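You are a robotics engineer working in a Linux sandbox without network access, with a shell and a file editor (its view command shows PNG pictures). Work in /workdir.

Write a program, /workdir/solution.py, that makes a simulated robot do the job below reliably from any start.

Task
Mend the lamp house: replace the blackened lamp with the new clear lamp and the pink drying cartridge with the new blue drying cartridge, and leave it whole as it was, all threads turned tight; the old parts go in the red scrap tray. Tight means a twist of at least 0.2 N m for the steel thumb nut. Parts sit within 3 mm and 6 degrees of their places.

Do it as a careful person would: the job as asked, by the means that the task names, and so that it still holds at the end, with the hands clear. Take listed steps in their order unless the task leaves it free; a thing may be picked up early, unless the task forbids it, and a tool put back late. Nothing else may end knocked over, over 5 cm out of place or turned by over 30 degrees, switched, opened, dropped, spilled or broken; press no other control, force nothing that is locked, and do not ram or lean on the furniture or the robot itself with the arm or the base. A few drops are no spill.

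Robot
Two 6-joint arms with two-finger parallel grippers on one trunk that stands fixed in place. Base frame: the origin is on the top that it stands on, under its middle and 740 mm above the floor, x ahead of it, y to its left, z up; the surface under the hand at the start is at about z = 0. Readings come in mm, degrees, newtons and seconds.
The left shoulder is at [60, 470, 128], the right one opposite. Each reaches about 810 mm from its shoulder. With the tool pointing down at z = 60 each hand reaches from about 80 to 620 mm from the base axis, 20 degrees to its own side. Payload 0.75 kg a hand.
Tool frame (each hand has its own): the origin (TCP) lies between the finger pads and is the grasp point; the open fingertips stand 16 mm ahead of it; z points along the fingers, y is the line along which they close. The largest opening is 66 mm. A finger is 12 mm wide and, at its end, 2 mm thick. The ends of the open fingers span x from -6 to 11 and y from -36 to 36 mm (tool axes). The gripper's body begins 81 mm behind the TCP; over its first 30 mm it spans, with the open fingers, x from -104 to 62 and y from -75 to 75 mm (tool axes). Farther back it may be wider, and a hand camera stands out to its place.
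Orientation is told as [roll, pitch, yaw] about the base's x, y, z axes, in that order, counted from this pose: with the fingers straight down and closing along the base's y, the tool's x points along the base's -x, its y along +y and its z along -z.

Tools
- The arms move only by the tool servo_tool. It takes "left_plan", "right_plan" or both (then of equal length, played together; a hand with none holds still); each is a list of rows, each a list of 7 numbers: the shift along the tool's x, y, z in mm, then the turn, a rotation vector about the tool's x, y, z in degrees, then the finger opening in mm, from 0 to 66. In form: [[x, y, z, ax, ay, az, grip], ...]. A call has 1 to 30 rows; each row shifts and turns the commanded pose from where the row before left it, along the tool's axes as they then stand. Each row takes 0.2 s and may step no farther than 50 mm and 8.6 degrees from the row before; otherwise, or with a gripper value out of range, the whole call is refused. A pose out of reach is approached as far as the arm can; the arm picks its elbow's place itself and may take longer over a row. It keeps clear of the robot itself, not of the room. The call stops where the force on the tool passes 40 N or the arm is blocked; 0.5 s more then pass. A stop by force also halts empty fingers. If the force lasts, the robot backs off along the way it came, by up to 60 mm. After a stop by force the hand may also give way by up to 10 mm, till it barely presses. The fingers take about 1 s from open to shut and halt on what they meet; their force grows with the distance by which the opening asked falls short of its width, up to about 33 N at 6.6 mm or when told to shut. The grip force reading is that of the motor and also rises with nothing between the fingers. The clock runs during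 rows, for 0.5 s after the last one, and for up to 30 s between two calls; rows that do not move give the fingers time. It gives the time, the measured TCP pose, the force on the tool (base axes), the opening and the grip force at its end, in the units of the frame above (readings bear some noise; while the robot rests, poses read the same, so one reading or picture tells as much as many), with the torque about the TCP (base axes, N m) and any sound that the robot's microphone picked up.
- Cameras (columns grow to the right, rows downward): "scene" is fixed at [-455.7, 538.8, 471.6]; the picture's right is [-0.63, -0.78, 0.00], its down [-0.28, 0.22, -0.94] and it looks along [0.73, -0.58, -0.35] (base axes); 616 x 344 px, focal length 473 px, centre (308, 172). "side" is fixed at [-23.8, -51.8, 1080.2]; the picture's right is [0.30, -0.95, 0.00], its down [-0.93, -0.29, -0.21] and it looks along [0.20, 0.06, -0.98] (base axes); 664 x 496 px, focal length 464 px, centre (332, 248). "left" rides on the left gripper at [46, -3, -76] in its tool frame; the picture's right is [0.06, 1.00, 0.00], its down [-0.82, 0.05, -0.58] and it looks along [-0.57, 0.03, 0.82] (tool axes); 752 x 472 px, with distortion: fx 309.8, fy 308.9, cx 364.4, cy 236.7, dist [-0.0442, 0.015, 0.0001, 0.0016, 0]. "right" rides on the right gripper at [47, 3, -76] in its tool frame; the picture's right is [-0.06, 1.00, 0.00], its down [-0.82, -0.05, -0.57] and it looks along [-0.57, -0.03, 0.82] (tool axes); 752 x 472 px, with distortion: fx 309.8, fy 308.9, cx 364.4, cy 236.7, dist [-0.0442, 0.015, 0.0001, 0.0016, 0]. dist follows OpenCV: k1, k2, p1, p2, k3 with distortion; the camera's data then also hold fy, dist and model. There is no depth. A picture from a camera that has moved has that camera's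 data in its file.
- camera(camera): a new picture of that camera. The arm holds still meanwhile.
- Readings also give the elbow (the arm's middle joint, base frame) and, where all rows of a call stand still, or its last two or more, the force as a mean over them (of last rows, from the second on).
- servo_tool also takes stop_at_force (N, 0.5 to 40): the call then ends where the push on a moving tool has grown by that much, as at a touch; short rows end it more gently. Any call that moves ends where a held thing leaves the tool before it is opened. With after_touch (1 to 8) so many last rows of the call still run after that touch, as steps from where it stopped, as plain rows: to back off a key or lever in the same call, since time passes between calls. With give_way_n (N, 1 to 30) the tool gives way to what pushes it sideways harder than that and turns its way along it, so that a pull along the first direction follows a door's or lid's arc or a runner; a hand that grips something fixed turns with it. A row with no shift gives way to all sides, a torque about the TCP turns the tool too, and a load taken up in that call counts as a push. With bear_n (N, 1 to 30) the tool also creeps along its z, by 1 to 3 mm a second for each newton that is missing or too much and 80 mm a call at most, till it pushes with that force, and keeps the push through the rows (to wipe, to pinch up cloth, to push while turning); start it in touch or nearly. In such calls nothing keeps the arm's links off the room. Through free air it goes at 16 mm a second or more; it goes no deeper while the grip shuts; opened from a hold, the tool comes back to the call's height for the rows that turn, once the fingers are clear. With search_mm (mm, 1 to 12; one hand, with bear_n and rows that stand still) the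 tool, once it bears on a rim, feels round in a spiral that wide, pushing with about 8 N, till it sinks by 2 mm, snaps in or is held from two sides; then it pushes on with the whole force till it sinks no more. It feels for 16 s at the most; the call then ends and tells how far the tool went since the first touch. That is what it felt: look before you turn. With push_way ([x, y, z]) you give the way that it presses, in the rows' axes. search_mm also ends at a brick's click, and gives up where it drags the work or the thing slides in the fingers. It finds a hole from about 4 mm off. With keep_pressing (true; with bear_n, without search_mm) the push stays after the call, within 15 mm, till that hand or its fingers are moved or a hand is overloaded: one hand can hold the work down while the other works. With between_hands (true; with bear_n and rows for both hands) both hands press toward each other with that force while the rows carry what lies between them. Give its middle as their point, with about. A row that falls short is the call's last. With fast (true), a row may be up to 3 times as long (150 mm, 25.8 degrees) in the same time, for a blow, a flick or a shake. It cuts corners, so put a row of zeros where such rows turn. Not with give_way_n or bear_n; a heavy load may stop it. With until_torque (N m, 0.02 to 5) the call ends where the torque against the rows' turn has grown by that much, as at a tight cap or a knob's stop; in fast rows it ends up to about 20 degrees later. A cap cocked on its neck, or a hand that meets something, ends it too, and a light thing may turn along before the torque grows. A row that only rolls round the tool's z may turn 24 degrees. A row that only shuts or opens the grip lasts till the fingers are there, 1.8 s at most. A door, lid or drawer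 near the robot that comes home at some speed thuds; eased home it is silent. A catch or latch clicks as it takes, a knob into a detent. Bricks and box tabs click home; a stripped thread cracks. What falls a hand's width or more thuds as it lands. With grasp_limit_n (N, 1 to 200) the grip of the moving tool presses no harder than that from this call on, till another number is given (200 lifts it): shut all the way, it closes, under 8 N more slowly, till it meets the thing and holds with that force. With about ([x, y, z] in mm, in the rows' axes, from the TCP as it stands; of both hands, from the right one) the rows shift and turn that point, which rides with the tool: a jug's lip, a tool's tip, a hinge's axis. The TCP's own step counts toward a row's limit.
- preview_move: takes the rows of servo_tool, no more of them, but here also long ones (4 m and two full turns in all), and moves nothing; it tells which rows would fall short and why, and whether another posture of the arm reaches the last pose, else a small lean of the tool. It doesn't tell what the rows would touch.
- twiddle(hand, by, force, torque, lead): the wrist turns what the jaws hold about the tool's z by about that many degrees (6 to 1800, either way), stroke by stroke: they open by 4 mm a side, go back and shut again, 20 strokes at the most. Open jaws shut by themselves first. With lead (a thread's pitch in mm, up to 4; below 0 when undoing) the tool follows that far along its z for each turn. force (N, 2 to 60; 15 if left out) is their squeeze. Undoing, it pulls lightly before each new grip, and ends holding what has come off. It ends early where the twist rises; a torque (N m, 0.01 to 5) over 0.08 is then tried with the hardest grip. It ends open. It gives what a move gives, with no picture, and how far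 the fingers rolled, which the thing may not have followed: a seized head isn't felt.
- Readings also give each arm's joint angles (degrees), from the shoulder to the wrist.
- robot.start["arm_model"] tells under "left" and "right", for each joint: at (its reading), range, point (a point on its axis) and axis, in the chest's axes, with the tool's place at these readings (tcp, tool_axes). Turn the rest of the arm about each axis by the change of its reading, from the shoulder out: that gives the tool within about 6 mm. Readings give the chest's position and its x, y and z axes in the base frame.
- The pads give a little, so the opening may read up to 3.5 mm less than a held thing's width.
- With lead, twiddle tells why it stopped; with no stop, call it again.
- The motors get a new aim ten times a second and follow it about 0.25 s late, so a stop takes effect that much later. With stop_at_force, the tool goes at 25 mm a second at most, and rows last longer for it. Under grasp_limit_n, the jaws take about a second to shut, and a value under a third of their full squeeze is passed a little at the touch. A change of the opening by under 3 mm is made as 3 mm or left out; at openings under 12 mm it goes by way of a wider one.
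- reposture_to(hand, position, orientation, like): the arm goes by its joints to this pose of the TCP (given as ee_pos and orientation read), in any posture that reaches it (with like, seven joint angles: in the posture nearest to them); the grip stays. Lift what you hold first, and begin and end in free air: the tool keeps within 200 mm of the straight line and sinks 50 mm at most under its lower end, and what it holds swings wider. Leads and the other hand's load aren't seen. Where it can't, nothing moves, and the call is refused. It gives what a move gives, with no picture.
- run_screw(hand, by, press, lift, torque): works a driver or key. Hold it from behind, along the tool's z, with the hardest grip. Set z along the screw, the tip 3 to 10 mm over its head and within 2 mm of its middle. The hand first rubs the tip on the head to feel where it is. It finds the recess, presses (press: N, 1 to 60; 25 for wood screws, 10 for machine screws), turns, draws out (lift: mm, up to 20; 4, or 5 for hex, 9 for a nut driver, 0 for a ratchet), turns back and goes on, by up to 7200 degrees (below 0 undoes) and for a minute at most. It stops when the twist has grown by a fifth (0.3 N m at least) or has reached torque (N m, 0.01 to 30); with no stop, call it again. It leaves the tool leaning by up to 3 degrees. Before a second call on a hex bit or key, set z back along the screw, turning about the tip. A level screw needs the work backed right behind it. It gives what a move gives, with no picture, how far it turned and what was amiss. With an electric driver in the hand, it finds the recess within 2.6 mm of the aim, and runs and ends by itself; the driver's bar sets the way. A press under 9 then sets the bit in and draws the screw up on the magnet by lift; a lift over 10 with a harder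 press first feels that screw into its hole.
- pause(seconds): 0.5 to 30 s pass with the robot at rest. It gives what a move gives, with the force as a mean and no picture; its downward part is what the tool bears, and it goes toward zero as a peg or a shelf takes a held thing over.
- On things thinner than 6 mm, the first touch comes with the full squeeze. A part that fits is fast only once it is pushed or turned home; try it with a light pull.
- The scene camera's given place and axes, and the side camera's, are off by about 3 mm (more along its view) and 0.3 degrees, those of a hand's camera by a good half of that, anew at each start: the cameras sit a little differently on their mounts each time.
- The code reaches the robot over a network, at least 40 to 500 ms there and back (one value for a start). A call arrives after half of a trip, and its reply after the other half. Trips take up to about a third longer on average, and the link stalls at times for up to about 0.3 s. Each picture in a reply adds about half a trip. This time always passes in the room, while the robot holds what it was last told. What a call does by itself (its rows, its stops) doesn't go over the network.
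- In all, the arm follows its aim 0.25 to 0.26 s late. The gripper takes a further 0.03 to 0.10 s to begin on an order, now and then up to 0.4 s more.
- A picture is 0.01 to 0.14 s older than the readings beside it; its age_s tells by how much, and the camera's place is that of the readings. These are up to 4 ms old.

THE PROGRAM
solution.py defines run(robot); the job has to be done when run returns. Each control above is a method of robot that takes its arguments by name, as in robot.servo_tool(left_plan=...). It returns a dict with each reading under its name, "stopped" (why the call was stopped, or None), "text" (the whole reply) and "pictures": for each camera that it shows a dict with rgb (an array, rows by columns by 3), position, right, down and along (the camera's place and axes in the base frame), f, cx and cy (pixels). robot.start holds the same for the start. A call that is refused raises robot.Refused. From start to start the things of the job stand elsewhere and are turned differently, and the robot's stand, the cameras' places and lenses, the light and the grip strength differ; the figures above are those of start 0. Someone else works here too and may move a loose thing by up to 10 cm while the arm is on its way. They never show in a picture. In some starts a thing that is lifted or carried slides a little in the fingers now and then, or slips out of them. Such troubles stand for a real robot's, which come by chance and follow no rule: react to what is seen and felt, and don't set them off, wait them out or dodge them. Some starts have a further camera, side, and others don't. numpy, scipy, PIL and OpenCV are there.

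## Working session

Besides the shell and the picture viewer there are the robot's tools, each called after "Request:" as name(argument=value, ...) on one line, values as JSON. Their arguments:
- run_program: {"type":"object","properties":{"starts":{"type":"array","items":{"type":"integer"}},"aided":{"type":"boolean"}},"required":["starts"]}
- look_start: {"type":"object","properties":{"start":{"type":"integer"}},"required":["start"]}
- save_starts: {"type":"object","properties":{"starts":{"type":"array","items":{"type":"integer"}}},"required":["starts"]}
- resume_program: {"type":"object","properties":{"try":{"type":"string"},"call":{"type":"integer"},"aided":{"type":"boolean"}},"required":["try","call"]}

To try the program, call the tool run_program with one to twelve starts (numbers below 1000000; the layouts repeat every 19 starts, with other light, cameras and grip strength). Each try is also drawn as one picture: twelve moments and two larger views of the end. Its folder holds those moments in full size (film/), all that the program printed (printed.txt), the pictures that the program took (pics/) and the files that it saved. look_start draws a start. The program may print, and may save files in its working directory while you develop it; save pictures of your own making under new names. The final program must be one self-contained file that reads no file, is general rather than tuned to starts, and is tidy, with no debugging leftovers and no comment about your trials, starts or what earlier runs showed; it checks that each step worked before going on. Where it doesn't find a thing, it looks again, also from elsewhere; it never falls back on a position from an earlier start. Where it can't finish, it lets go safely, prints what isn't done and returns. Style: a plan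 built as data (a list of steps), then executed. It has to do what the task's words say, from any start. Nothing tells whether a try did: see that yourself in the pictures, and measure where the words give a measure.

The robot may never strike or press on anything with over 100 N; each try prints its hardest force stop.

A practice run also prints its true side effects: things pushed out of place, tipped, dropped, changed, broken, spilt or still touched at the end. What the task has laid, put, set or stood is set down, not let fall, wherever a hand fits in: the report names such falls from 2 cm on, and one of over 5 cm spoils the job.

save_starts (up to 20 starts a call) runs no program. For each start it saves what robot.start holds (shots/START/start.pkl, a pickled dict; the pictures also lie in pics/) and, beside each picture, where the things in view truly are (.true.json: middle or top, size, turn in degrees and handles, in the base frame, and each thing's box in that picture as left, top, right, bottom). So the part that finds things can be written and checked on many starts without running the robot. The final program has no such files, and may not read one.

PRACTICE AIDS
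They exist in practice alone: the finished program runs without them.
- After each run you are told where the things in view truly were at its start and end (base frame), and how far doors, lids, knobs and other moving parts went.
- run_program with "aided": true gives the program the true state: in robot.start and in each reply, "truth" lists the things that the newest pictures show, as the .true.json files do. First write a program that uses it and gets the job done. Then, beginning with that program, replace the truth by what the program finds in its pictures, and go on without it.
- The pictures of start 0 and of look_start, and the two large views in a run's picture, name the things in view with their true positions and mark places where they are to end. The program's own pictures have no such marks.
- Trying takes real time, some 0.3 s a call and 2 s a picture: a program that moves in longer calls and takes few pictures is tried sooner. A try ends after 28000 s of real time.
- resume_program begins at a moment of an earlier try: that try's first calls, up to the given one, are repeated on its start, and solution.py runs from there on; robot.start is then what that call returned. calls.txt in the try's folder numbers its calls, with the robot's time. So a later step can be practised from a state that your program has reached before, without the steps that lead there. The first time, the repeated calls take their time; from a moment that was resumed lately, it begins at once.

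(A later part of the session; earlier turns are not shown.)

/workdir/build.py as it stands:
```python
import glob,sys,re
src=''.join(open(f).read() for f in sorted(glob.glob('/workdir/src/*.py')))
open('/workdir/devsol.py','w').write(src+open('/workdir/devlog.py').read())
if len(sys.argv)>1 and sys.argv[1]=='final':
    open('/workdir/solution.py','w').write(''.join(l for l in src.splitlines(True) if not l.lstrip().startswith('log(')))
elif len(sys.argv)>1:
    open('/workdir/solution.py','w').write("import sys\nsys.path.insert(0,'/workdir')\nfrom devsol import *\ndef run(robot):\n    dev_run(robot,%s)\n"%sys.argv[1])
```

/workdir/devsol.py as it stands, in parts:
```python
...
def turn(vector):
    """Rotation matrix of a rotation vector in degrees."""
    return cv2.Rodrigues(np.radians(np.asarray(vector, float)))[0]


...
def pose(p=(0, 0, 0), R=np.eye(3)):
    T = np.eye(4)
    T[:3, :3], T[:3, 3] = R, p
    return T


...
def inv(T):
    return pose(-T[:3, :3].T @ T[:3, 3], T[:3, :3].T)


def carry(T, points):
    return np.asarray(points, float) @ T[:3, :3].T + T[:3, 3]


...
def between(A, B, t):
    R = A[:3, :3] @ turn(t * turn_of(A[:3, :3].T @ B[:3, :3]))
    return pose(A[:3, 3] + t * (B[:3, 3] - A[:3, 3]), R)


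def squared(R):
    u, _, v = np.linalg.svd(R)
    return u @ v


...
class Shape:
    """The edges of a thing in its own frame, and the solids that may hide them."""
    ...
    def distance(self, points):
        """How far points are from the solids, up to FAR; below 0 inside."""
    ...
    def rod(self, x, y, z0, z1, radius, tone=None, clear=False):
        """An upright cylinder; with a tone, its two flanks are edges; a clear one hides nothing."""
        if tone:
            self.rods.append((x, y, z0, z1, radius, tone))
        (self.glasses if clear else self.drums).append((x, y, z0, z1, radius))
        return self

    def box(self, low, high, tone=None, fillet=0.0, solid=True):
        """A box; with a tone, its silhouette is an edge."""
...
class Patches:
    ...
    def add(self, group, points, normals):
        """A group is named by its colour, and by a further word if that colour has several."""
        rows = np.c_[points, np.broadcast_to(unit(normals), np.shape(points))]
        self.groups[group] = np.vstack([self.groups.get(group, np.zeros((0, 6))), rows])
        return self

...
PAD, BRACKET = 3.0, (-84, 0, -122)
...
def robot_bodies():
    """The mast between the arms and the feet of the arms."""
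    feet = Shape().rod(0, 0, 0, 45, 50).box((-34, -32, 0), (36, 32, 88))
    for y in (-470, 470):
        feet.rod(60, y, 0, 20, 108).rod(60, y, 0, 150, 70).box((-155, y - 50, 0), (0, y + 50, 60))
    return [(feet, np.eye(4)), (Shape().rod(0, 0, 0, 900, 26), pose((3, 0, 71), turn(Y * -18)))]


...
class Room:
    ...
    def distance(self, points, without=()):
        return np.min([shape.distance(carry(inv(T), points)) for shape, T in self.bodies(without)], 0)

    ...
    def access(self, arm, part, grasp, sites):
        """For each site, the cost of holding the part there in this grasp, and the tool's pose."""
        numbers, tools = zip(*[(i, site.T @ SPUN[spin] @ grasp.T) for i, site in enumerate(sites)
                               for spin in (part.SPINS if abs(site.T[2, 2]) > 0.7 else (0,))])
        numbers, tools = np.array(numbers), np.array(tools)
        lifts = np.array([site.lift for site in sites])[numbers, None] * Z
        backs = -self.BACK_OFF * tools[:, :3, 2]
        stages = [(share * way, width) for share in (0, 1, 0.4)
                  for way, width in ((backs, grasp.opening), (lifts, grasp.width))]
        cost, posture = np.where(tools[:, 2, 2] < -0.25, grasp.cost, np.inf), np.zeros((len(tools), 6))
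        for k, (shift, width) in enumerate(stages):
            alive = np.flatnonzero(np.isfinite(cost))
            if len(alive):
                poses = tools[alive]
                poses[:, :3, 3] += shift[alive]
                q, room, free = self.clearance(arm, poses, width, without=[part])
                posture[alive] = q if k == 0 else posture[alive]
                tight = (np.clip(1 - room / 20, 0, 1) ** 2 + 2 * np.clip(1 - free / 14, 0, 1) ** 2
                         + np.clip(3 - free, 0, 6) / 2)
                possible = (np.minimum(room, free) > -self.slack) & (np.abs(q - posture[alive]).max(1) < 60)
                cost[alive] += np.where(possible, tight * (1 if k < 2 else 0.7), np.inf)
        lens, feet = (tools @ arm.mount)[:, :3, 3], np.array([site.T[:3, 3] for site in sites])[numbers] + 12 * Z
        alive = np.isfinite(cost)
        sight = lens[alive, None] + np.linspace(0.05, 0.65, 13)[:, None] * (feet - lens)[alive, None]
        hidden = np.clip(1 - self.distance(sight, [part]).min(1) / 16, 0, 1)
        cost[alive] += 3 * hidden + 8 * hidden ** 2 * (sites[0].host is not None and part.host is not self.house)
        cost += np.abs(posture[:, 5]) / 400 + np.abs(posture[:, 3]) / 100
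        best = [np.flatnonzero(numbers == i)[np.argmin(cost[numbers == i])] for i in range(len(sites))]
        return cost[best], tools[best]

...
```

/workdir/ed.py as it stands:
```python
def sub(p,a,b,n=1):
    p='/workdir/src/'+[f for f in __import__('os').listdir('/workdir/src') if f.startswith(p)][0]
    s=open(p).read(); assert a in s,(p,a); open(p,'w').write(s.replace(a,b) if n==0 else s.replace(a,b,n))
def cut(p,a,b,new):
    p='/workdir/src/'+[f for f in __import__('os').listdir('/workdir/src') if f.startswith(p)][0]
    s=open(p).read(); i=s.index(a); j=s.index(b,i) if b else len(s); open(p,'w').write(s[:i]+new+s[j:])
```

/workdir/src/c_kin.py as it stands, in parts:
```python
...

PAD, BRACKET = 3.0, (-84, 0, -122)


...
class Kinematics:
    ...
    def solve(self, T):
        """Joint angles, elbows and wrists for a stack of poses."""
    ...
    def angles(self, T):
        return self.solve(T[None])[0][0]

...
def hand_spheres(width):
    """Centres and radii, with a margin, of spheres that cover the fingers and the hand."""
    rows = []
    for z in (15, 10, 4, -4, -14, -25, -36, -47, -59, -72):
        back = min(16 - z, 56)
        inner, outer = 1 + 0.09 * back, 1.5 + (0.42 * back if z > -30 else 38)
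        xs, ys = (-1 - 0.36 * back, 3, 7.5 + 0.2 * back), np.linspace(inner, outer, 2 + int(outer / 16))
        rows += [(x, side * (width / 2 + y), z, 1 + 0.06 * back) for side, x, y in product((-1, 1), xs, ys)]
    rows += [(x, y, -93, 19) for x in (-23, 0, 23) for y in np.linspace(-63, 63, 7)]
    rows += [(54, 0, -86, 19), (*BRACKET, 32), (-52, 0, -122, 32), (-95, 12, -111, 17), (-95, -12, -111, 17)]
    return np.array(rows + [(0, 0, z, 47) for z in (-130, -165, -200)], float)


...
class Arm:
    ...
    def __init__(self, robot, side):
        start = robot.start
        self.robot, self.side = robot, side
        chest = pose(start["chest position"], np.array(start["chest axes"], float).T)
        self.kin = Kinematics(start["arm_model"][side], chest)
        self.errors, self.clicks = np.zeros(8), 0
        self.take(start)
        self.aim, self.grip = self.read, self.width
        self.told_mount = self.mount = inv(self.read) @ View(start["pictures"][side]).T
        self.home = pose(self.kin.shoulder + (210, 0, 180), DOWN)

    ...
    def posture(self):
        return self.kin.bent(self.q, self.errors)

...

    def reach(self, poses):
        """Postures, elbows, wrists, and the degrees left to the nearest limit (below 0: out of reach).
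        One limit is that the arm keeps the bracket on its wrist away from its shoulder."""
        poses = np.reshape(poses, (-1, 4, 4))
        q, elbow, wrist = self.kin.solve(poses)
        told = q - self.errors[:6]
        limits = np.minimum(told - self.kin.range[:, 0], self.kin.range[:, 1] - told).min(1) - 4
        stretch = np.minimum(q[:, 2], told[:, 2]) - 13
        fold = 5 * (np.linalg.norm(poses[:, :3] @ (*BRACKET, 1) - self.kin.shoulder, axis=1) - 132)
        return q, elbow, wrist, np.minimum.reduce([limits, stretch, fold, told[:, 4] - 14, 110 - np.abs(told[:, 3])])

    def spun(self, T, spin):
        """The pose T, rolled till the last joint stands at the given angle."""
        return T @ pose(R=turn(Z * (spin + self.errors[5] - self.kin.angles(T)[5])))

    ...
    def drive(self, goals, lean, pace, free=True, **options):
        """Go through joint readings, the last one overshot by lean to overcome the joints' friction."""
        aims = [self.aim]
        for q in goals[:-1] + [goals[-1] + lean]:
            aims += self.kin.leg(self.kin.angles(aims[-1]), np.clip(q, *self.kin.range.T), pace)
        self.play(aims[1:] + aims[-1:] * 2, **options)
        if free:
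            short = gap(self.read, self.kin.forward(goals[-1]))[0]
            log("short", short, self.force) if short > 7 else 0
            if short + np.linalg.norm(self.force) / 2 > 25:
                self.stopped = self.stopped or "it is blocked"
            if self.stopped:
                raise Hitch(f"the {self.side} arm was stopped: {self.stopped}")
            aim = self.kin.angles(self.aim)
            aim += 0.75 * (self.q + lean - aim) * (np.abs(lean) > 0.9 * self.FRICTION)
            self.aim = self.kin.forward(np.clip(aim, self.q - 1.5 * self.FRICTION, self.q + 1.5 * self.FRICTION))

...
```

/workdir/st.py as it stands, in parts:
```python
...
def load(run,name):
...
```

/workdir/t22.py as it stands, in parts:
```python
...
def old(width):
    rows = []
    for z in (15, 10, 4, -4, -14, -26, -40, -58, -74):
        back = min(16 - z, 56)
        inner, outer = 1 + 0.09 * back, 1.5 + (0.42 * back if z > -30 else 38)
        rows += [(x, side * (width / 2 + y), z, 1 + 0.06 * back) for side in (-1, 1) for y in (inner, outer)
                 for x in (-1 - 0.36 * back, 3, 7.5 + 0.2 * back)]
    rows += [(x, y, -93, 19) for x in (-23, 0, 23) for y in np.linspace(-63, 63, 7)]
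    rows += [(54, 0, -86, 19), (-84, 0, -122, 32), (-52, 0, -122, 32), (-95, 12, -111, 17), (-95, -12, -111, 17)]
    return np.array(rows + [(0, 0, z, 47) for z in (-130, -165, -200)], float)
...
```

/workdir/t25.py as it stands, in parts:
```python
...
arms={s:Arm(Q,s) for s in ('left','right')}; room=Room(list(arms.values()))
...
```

```bash
cd /workdir && cat > t26.py <<'E'
from t25 import *
from scipy.optimize import least_squares
def mids(kind):
    out=[];W=[];E=[]
    for side,k,w,A,Bd,sh in B:
        if k==kind:
            T=between(A,Bd,0.5); out.append(T); W.append((w,1 if side=='left' else -1)); E.append(arms[side].kin.solve(T[None])[1][0])
    return np.array(out),np.array(W),np.array(E)
def sph(x):
    s=x.reshape(-1,4); return np.vstack([s,s*(1,-1,1,1)])
def pts(T,s): return s[:,:3]@T[:,:3,:3].transpose(0,2,1)+T[:,None,:3,3]
T0,W0,E0=mids(0); T1,W1,E1=mids(1)
def seg(p,a,b):
    u=b-a; t=np.clip(((p-a)*u).sum(-1)/(u*u).sum(-1),0,1); return np.linalg.norm(p-a-t[...,None]*u,axis=-1)
def dparts(p,W,E,b):
    m=np.c_[np.ones(len(W)),W[:,1],np.ones(len(W))][:,None]; p=p*m; E=E[:,None]*m; S=np.array([60,470,128.])
    r=np.hypot(p[...,0]-60,p[...,1]-470)
    cyl=lambda R,h: np.linalg.norm(np.maximum(np.stack([r-R,p[...,2]-h],-1),0),axis=-1)+np.minimum(np.maximum(r-R,p[...,2]-h),0)
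    d=np.stack([b[4]-p[...,0],p[...,0]-60,np.abs(p[...,1]-470)-b[5],p[...,2]-b[6]],-1)
    return np.stack([cyl(b[0],b[1]),cyl(b[2],b[3]),np.linalg.norm(np.maximum(d,0),axis=-1)+np.minimum(d.max(-1),0),seg(p,S,E)-b[7]])
def dmast(p,b):
    a=np.array([b[0],0,b[1]]); u=turn(Y*b[2])[:,2]
    t=np.maximum((p-a)@u,0); d1=np.linalg.norm(p-a-t[...,None]*u,axis=-1)-b[3]
    d2=np.hypot(np.hypot(p[...,0],p[...,1]),np.maximum(p[...,2]-b[5],0))-b[4]
    return np.minimum(d1,d2)
s0=np.array([(3,33,2,18),(0,37,-30,30),(0,47,-80,38),(50,0,-88,20),(-90,0,-118,30),(0,0,-157,48),(0,0,-200,35)],float)
def res(x):
    s=sph(x[14:])
    return np.r_[(dparts(pts(T0,s),W0,E0,x[:8]).min(0)-s[:,3]).min(1),(dmast(pts(T1,s),x[8:14])-s[:,3]).min(1),0.1*(x-x0)]
x0=np.r_[110,25,75,140,-155,60,65,45,7,71,-19,11,45,30,s0.ravel()]
r=least_squares(res,x0,loss='soft_l1',f_scale=3); x=r.x
print(x[:14]);print(x[14:].reshape(-1,4)); e=res(x)
e0,e1=e[:len(T0)],e[len(T0):len(T0)+len(T1)]
for ee,W in ((e0,W0),(e1,W1)):
    print(np.percentile(ee,[0,1,5,25,50,75,95,99,100]))
s=sph(x[14:]); P=pts(T0,s); D=dparts(P,W0,E0,x[:8])-s[:,3]
print(collections.Counter((int(D[:,k].min(1).argmin()),int(D[:,k].min(0).argmin()%7)) for k in range(len(T0))))
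for k in np.argsort(-e0)[:12]:
    i=D[:,k].min(0).argmin()
    a=arms['left' if W0[k,1]>0 else 'right']; print(e0[k].round(),D[:,k].min(1).argmin(),i%7,P[k,i].round(),T0[k,:3,3].round(),a.kin.angles(T0[k]).round(),a.reach(T0[k])[3])
E
python3 t26.py
```

```text
[ 128.7   95.   120.3  108.7 -315.6   79.1  123.8   66.     5.4   70.   -18.2   40.    71.    31.4]
[[   1.9   32.9    3.    -8.6]
 [   0.9   37.5  -32.     1.9]
 [  -0.8   44.7  -75.9   11.3]
 [  49.2    3.1  -86.5   -9.6]
 [ -92.8   -6.  -117.4   -0.3]
 [   7.    -0.  -141.    16.4]
 [  -6.8   -7.8 -158.8   15.4]]
[-26.3 -17.6  -9.2  -3.6  -0.1   3.3   8.5  13.   19.6]
[-18.8  -9.9  -6.5  -2.6  -0.1   2.6   6.4  10.7  35.7]
Counter({(0, 0): 165, (0, 1): 127, (1, 2): 65, (1, 1): 64, (1, 0): 53, (3, 1): 41, (0, 2): 39, (3, 0): 32, (2, 0): 27, (2, 1): 16, (2, 2): 13, (1, 4): 12, (3, 2): 12, (1, 3): 8, (2, 4): 8, (0, 4): 7, (2, 3): 5, (3, 4): 4, (0, 3): 3, (3, 3): 1, (3, 5): 1})
20.0 3 1 [  2. 465. 220.] [ -9. 436. 182.] [-84. -46. 132. -22. 109.  85.] [13.1]
17.0 3 2 [ 60. 412. 221.] [ 69. 373. 143.] [-23. -41. 139. -26.  97.  88.] [23.6]
15.0 3 1 [ 129. -449.  185.] [ 149. -449.  140.] [-48. -24. 137.  24. 101.  91.] [-25.6]
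15.0 2 0 [   2. -421.  130.] [  30. -409.  144.] [163. -43. 137. -15.  99.  51.] [7.9]
15.0 3 1 [-16. 476. 160.] [-24. 428. 161.] [122. -38. 140.  30. 109. -48.] [13.]
14.0 3 1 [ 101. -424.  196.] [ 121. -443.  155.] [-37. -49. 136.  17. 103. 114.] [18.9]
13.0 2 0 [  65. -396.  113.] [  43. -388.  137.] [ 53. -10. 134.  19. 104. -40.] [18.2]
13.0 0 2 [-25. 343.  65.] [-103.  313.   37.] [-94.   6. 147. -68.  55.   2.] [16.]
13.0 3 2 [131. 453. 214.] [197. 452. 156.] [ -93.  -29.  147.   45.  103. -103.] [15.9]
12.0 3 1 [  14. -408.  177.] [ -16. -401.  139.] [  82.   -6.  135.   26.  104. -113.] [18.]
12.0 0 1 [  -9. -345.   56.] [  32. -318.   63.] [149.   6. 139. -36.  78.  44.] [21.9]
12.0 3 0 [  1. 447. 157.] [ 17. 420. 151.] [-85. -45. 136. -14. 100.  60.] [21.8]
```

```bash
cd /workdir && cat st.py ov.py all16.sh t16.py; grep -l "left the tool\|slipped out" runs/*/log.txt | tr '\n' ' '
```

```text
from devsol import *
import glob,sys
def load(run,name):
    f=sorted(glob.glob('/workdir/runs/%s*/state_*_%s.pkl'%(run,name)),key=lambda f:int(f.split('state_')[1].split('_')[0]))[-1]
    n,first,job=pickle.load(open(f,'rb'))
    class R: start = pickle.load(open('/workdir/shots/0/start.pkl', 'rb'))
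    new = Mender(R)
    for a, b in [(job, new), (job.eyes, new.eyes), (job.room, new.room), *zip(job.arms, new.arms), *zip(job.room.things, new.room.things)]:
        for k, v in b.__dict__.items():
            if k not in a.__dict__ or k in ('shape', 'grasps', 'patches', 'spots', 'fixed', 'rests', 'width') and not isinstance(a, Arm): setattr(a, k, v)
    LOG['echo']=True
    return job
"""ov.py run pic[:k] ... -> v/a.png overlays (yellow guess, red fit); also importable: case(run,pic)"""
from devsol import *
import dev, glob, sys
from mont import mont
def records(run):
    out=[]
    with open(run+'/fits.pkl','rb') as f:
        try:
            while True: out.append(pickle.load(f))
        except EOFError: return out
class R: start = pickle.load(open('/workdir/shots/0/start.pkl', 'rb'))
def restore(run,rec):
    job=Mender(R); arms={a.side:a for a in job.arms}
    st=sorted(glob.glob(run+'/state_*.pkl'))
    if st:
        old=pickle.load(open(st[0],'rb'))[2]
        for a,b in zip(job.arms,old.arms): a.kin=b.kin
    for side,(read,err,mount,w) in rec['arms'].items():
        a=arms[side]; a.read,a.errors,a.mount,a.width=read,err,mount,w
    for t,(local,host,floor) in zip(job.room.things,rec['things']):
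        t.put(local, job.room.house if host=='house' else arms.get(host)); t.floor=floor
    f=[g for g in glob.glob('%s/pics/%s_*.png'%(run,rec['pic']))][0]; arm=arms[f.split('_')[-1][:-4]]
    view=View(dev.load_pic(f)); view.T=arm.T@arm.mount
    for hull in finger_hulls(arm.width): view.hide(carry(arm.T,hull),3)
    thing=min([t for t in job.room.things if t.name==rec['name'] and t.known],key=lambda t:gap(t.T,rec['guess'])[0])
    return job,arm,view,thing
if __name__=='__main__':
    run=glob.glob('runs/%s*'%sys.argv[1])[0]; recs=records(run); ims=[]; labels=[]
    for p in sys.argv[2:]:
        p,_,k=p.partition(':'); rec=[r for r in recs if int(r['pic'])==int(p)][int(k or -1)]
        job,arm,view,thing=restore(run,rec)
        if rec['tag']=='refit': job.room.prepare([view],thing)
        sh=job.room.whole(thing)
        ims.append(dev.draw(view,[(sh,rec['fit']),(sh,rec['guess'])][:int(os.environ.get('N',1))],scale=float(os.environ.get('S',1)))); labels.append(p+' '+rec['name'])
    mont(ims,'v/a.png',min(len(ims),2),labels=labels)
A="055_start76 055_start58 055_start78 055_start79 056_start61 055_start81 055_start82 055_start45 055_start84 056_start85"
B="055_start86 055_start68 056_start69 056_start70 055_start71 056_start72 056_start73 055_start74 056_start75"
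timeout 560 python3 t16.py $A > v/o1.txt 2>&1 & timeout 560 python3 t16.py $B > v/o2.txt 2>&1; wait; cat v/o1.txt v/o2.txt
# offline planner on real states: t16.py runs... [F=1 flips the house] [SEED=n random jiggle]
from st import *
import os
def sim(run,flip,seed):
    m=load(run,'step9'); room=m.room; LOG['echo']=bool(os.environ.get('E'))
    rng=np.random.default_rng(seed)
    for th in (room.new_lamp,room.new_cartridge):
        if not th.known: print(run,'unknown',th.name); return
        if th.resting()[0]!=1: th.put(flat(*th.resting()[1])@th.rests[1])
    if flip: room.house.put(room.house.T@HALF_TURN)
    if seed:
        def free(th): return room.distance(carry(th.T,th.hull),[th]).min()
        for th,pos,yaw,need in ((room.house,25,40,25),(room.new_lamp,60,360,14),(room.new_cartridge,60,360,14)):
            old=th.local
            for _ in range(300):
                way,pl=th.resting() if _==0 else (way,pl)
                th.put(flat(*(pl+rng.uniform(-1,1,3)*(pos,pos,yaw)))@th.rests[way])
                if free(th)>need: break
            else: th.put(old)
    for a in m.arms: a.read=a.kin.forward(a.readings_for(a.kin.angles(a.home)))
    out=[]
    def setT(arm,T): arm.read=arm.kin.forward(arm.readings_for(arm.kin.angles(T)))
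    def travel(arm,T):
        for o in m.arms:
            if o is not arm and gap(o.T,o.home)[0]>50: room.route(o,o.home); setT(o,o.home)
        room.route(arm,T); setT(arm,T)
    def quality(arm,part,grasp,tool,foot):
        f=[room.clearance(arm,[tool],w,without=[part])[2].min() for w in (grasp.opening,grasp.width)]
        lens=(tool@arm.mount)[:3,3]; line=lens+np.linspace(0.05,0.65,13)[:,None]*(foot+12*Z-lens)
        return '<%.0f,%.0f s%.0f%s>'%(*f,room.distance(line,[part]).min(),'!'*int(room.slack))
    def pick(arm,part,grasp,tool):
        qq=quality(arm,part,grasp,tool,part.T[:3,3]) if part.host else ''
        arm.grip=arm.width=grasp.opening; part.grasp=grasp
        travel(arm,tool@pose((0,0,-65))); lift=room.own_site(part).lift
        setT(arm,shifted(tool,Z*lift)); part.put(inv(grasp.T),arm); part.floor=0; arm.width=grasp.width; arm.grip=0
        out.append('%s%d%s'%(arm.side[0],round(np.degrees(np.arccos(-grasp.T[2,2]))),'*'*int(grasp.cost//3)+('u' if grasp.T[2,0]>.1 else ''))+qq)
    def place(arm,part,site,target):
        T=target@inv(part.local); travel(arm,shifted(T,Z*site.lift)); setT(arm,T@pose((0,0,-65))); arm.width=arm.grip=part.grasp.opening
        if site.host: out[-1]+=quality(arm,part,part.grasp,T,site.T[:3,3]); part.put(inv(site.host.T)@site.T,site.host)
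        else: part.put(target); part.floor=site.floor; out[-1]+='T' if site.floor else 'L'
    def press(part):
        tip=np.array([3.4,0,16.1]); g=Grasp(pose(Z*part.high[2],DOWN)@pose(-tip),0,0)
        if not np.isfinite(room.access(m.hand,part,g,[Site(part.T)])[0][0]): out.append('NOPRESS')
    m.eyes.look_at=lambda *a:(None,None); m.pick,m.place,m.eyes.refresh,m.eyes.hunt=pick,place,lambda:0,lambda t:0; m.press_home=press
    t0=time.time()
    for name,f,*a in m.steps()[9:13]:
        try: f(*a); out.append('|')
        except Hitch as h: out.append('FAIL %s: %s'%(name,h)); break
    print('L%d'%(int(run.split('start')[1])%19),' '.join(out),'%ds'%(time.time()-t0),flush=True)
for r in sys.argv[1:]: sim(r,int(os.environ.get('F',0)),int(os.environ.get('SEED',0)))
runs/036_start0/log.txt runs/037_start1/log.txt runs/037_start10/log.txt runs/037_start9/log.txt runs/041_start13/log.txt runs/041_start9/log.txt runs/044_start41/log.txt runs/055_start76/log.txt runs/056_start66/log.txt runs/056_start83/log.txt runs/060_start105/log.txt runs/068_start151/log.txt 
```

```bash
cd /workdir && python3 - <<'E'
from ed import *
sub('a','''def squared(R):''','''def from_line(points, a, b):
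    """Distances of points from the line between a and b."""
    share = np.clip(((points - a) * (b - a)).sum(-1) / np.square(b - a).sum(-1), 0, 1)
    return np.linalg.norm(points - a - share[..., None] * (b - a), axis=-1)


def squared(R):''')
sub('c','''PAD, BRACKET = 3.0, (-84, 0, -122)
''','''PAD, MAST = 3.0, pose((3, 0, 71), turn(Y * -18))

# Spheres (centre in the tool's frame, radius) that the robot keeps away from its own body.
GUARDED = np.array([(x, side * y, z, radius) for x, y, z, radius in ((2, 33, 3, 1), (1, 37, -32, 12), (-1, 45, -76, 21))
                    for side in (-1, 1)] + [(49, 0, -87, 0), (-93, 0, -117, 10), (7, 0, -141, 26)], float)
''')
sub('c','(*BRACKET, 32)','(-84, 0, -122, 32)')
sub('d','pose((3, 0, 71), turn(Y * -18)))]','MAST)]')
sub('c','''        self.errors, self.clicks = np.zeros(8), 0
''','''        self.errors, self.clicks, self.stalls = np.zeros(8), 0, []
        x, y, _ = self.kin.shoulder
        self.feet = Shape().rod(0, 0, 0, 21, 61).rod(x, y, 0, 95, 115).box((-220, y - 69, 0), (x, y + 69, 114))
''')
cut('c','''    def reach(self, poses):''','''    def spun(''','''    def leeway(self, poses, elbow):
        """How far the hand is from where the robot will not take it: round its feet, its mast and the upper arm."""
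        points = GUARDED[:, :3] @ poses[:, :3, :3].transpose(0, 2, 1) + poses[:, None, :3, 3]
        spaces = (self.feet.distance(points), from_line(points, MAST[:3, 3], carry(MAST, 900 * Z)) - 31,
                  from_line(points, self.kin.shoulder, elbow[:, None]) - 56)
        return (np.min(spaces, 0) - GUARDED[:, 3]).min(1)

    def reach(self, poses):
        """Postures, elbows, wrists, and the degrees or mm left to the nearest limit (below 0: out of reach)."""
        poses = np.reshape(poses, (-1, 4, 4))
        q, elbow, wrist = self.kin.solve(poses)
        told = q - self.errors[:6]
        limits = (np.minimum(told - self.kin.range[:, 0], self.kin.range[:, 1] - told).min(1) - 4,
                  np.minimum(q[:, 2], told[:, 2]) - 13, told[:, 4] - 14, 110 - np.abs(told[:, 3]),
                  self.leeway(poses, elbow) + 2)
        return q, elbow, wrist, np.min(limits, 0)

''')
sub('c','''                self.stopped = self.stopped or "it is blocked"
''','''                self.stopped = self.stopped or "it is blocked"
                self.stalls.append(self.T)
''')
sub('e','''        cost += np.abs(posture[:, 5]) / 400''','''        for stall in arm.stalls:
            cost += 6 * (np.linalg.norm((tools - stall)[:, :3] @ (0, 0, -80, 1), axis=1) < 85)
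        cost += np.abs(posture[:, 5]) / 400''')
E
python3 build.py && cat > t27.py <<'E'
from t25 import *
import json,glob
for kind in (0,1):
    e=[arms[s].leeway(between(A,Bd,.5)[None],arms[s].kin.solve(A[None])[1])[0] for s,k,w,A,Bd,sh in B if k==kind]
    print(np.percentile(e,[0,1,5,25,50,75,95,99,100]))
print('ok', np.percentile([arms[s].leeway(T[None],arms[s].kin.solve(T[None])[1])[0] for s,k,w,T in OK],[0,1,5,25]))
# leeway of poses that the arms really reached when they took pictures
rows=[]
for f in glob.glob('runs/06[278]_*/pics/*_[lr]*.json'):
    j=json.load(open(f)); a=arms[f.split('_')[-1][:-5]]
    T=pose(j['position'],squared(np.array([j['right'],j['down'],j['along']]).T))@inv(a.told_mount)
    rows.append((a.leeway(T[None],a.kin.solve(T[None])[1])[0].round(),f[5:].replace('/pics',''),T[:3,3].round(),a.kin.angles(T)[2].round()))
rows.sort(key=lambda r:r[0]); seen=set()
for r in rows:
    if r[1].split('/')[0] not in seen and len(seen)<14: seen.add(r[1].split('/')[0]); print(*r)
E
python3 t27.py; grep -n "HITCH\|short" runs/062_start116/log.txt | head; grep -B3 -m1 HITCH runs/062_start116/log.txt | cut -c1-150
```

```text
[-25.8 -16.5  -8.6  -1.8   2.2   6.   11.1  14.8  20.3]
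[-9.  -6.6 -4.3 -0.3  4.  10.  21.8 28.3 40.7]
ok [-16.9  -9.4  -2.3   7. ]
-8.0 068_start150/426_left.json [ 28. 298.  51.] 141.0
-3.0 062_start116/685_left.json [116. 330.  23.] 145.0
-3.0 068_start154/691_left.json [116. 329.  22.] 146.0
1.0 067_start139/677_right.json [ -91. -356.   25.] 140.0
12.0 067_start143/389_left.json [ 58. 165. 119.] 83.0
16.0 067_start141/660_left.json [ 58. 303.  22.] 143.0
16.0 067_start144/782_right.json [ -29. -327.   23.] 143.0
17.0 062_start113/457_right.json [ 75. -67.  20.] 94.0
17.0 067_start140/427_right.json [  -0. -233.  121.] 144.0
26.0 067_start142/476_right.json [  80. -297.   73.] 126.0
26.0 062_start114/578_left.json [184. 329.  23.] 140.0
28.0 068_start152/606_left.json [187. 330.  22.] 140.0
28.0 068_start135/592_left.json [176. 330.  23.] 140.0
29.0 062_start127/377_right.json [ -10. -115.   26.] 112.0
47:[41|051] short 9.61 [-1.1  8.8 -1.1]
54:[50|062] short 11.04 [-1.6  8.8 -1.1]
58:[54|066] short 7.29 [ 4.2 -1.   4.6]
97:[118|136] short 7.05 [ 1.7 -5.5  1.2]
187:[253|284] short 11.51 [2.  0.8 3. ]
188:[254|284] short 11.42 [1.2 0.2 3.2]
189:[255|284] short 11.33 [2.2 1.3 2.5]
190:[256|284] short 11.32 [0.5 1.1 3. ]
192:[258|291] short 33.04 [1.3 0.6 2.6]
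193:[258|291] HITCH the left arm was stopped: it is blocked
[256|284] short 11.32 [0.5 1.1 3. ]
[257|291] refit lamp house fit 0.72/295 [-1.4 -0.   1.6] [0.3 0.3 0.1] @[134.7 195.1   1.6]
[258|291] short 33.04 [1.3 0.6 2.6]
[258|291] HITCH the left arm was stopped: it is blocked
```

```bash
cd /workdir && ls && wc -l src/*.py
```

```text
__pycache__
all13.sh
all16.sh
all3.sh
build.py
dev.py
devlog.py
devsol.py
e1.py
ed.py
exp.py
fallback_059.py
final_v1.py
hc.py
lampset.py
lg.sh
mont.py
nl.sh
ov.py
pics
probe.py
runs
shots
solution.py
src
st.py
start0
state_open15.pkl
state_spares15.pkl
t1.py
t10.py
t11.py
t12.py
t13.py
t14.py
t15.py
t16.py
t17.py
t18.py
t19.py
t2.py
t20.py
t21.py
t22.py
t23.py
t24.py
t25.py
t26.py
t27.py
t3.py
t4.py
t5.py
t6.py
t7.py
t8.py
t9.py
v
wc.py
    88 src/a_geom.py
   461 src/b_vision.py
   299 src/c_kin.py
   242 src/d_things.py
   398 src/e_room.py
   235 src/f_eyes.py
   563 src/g_job.py
  2286 total
```

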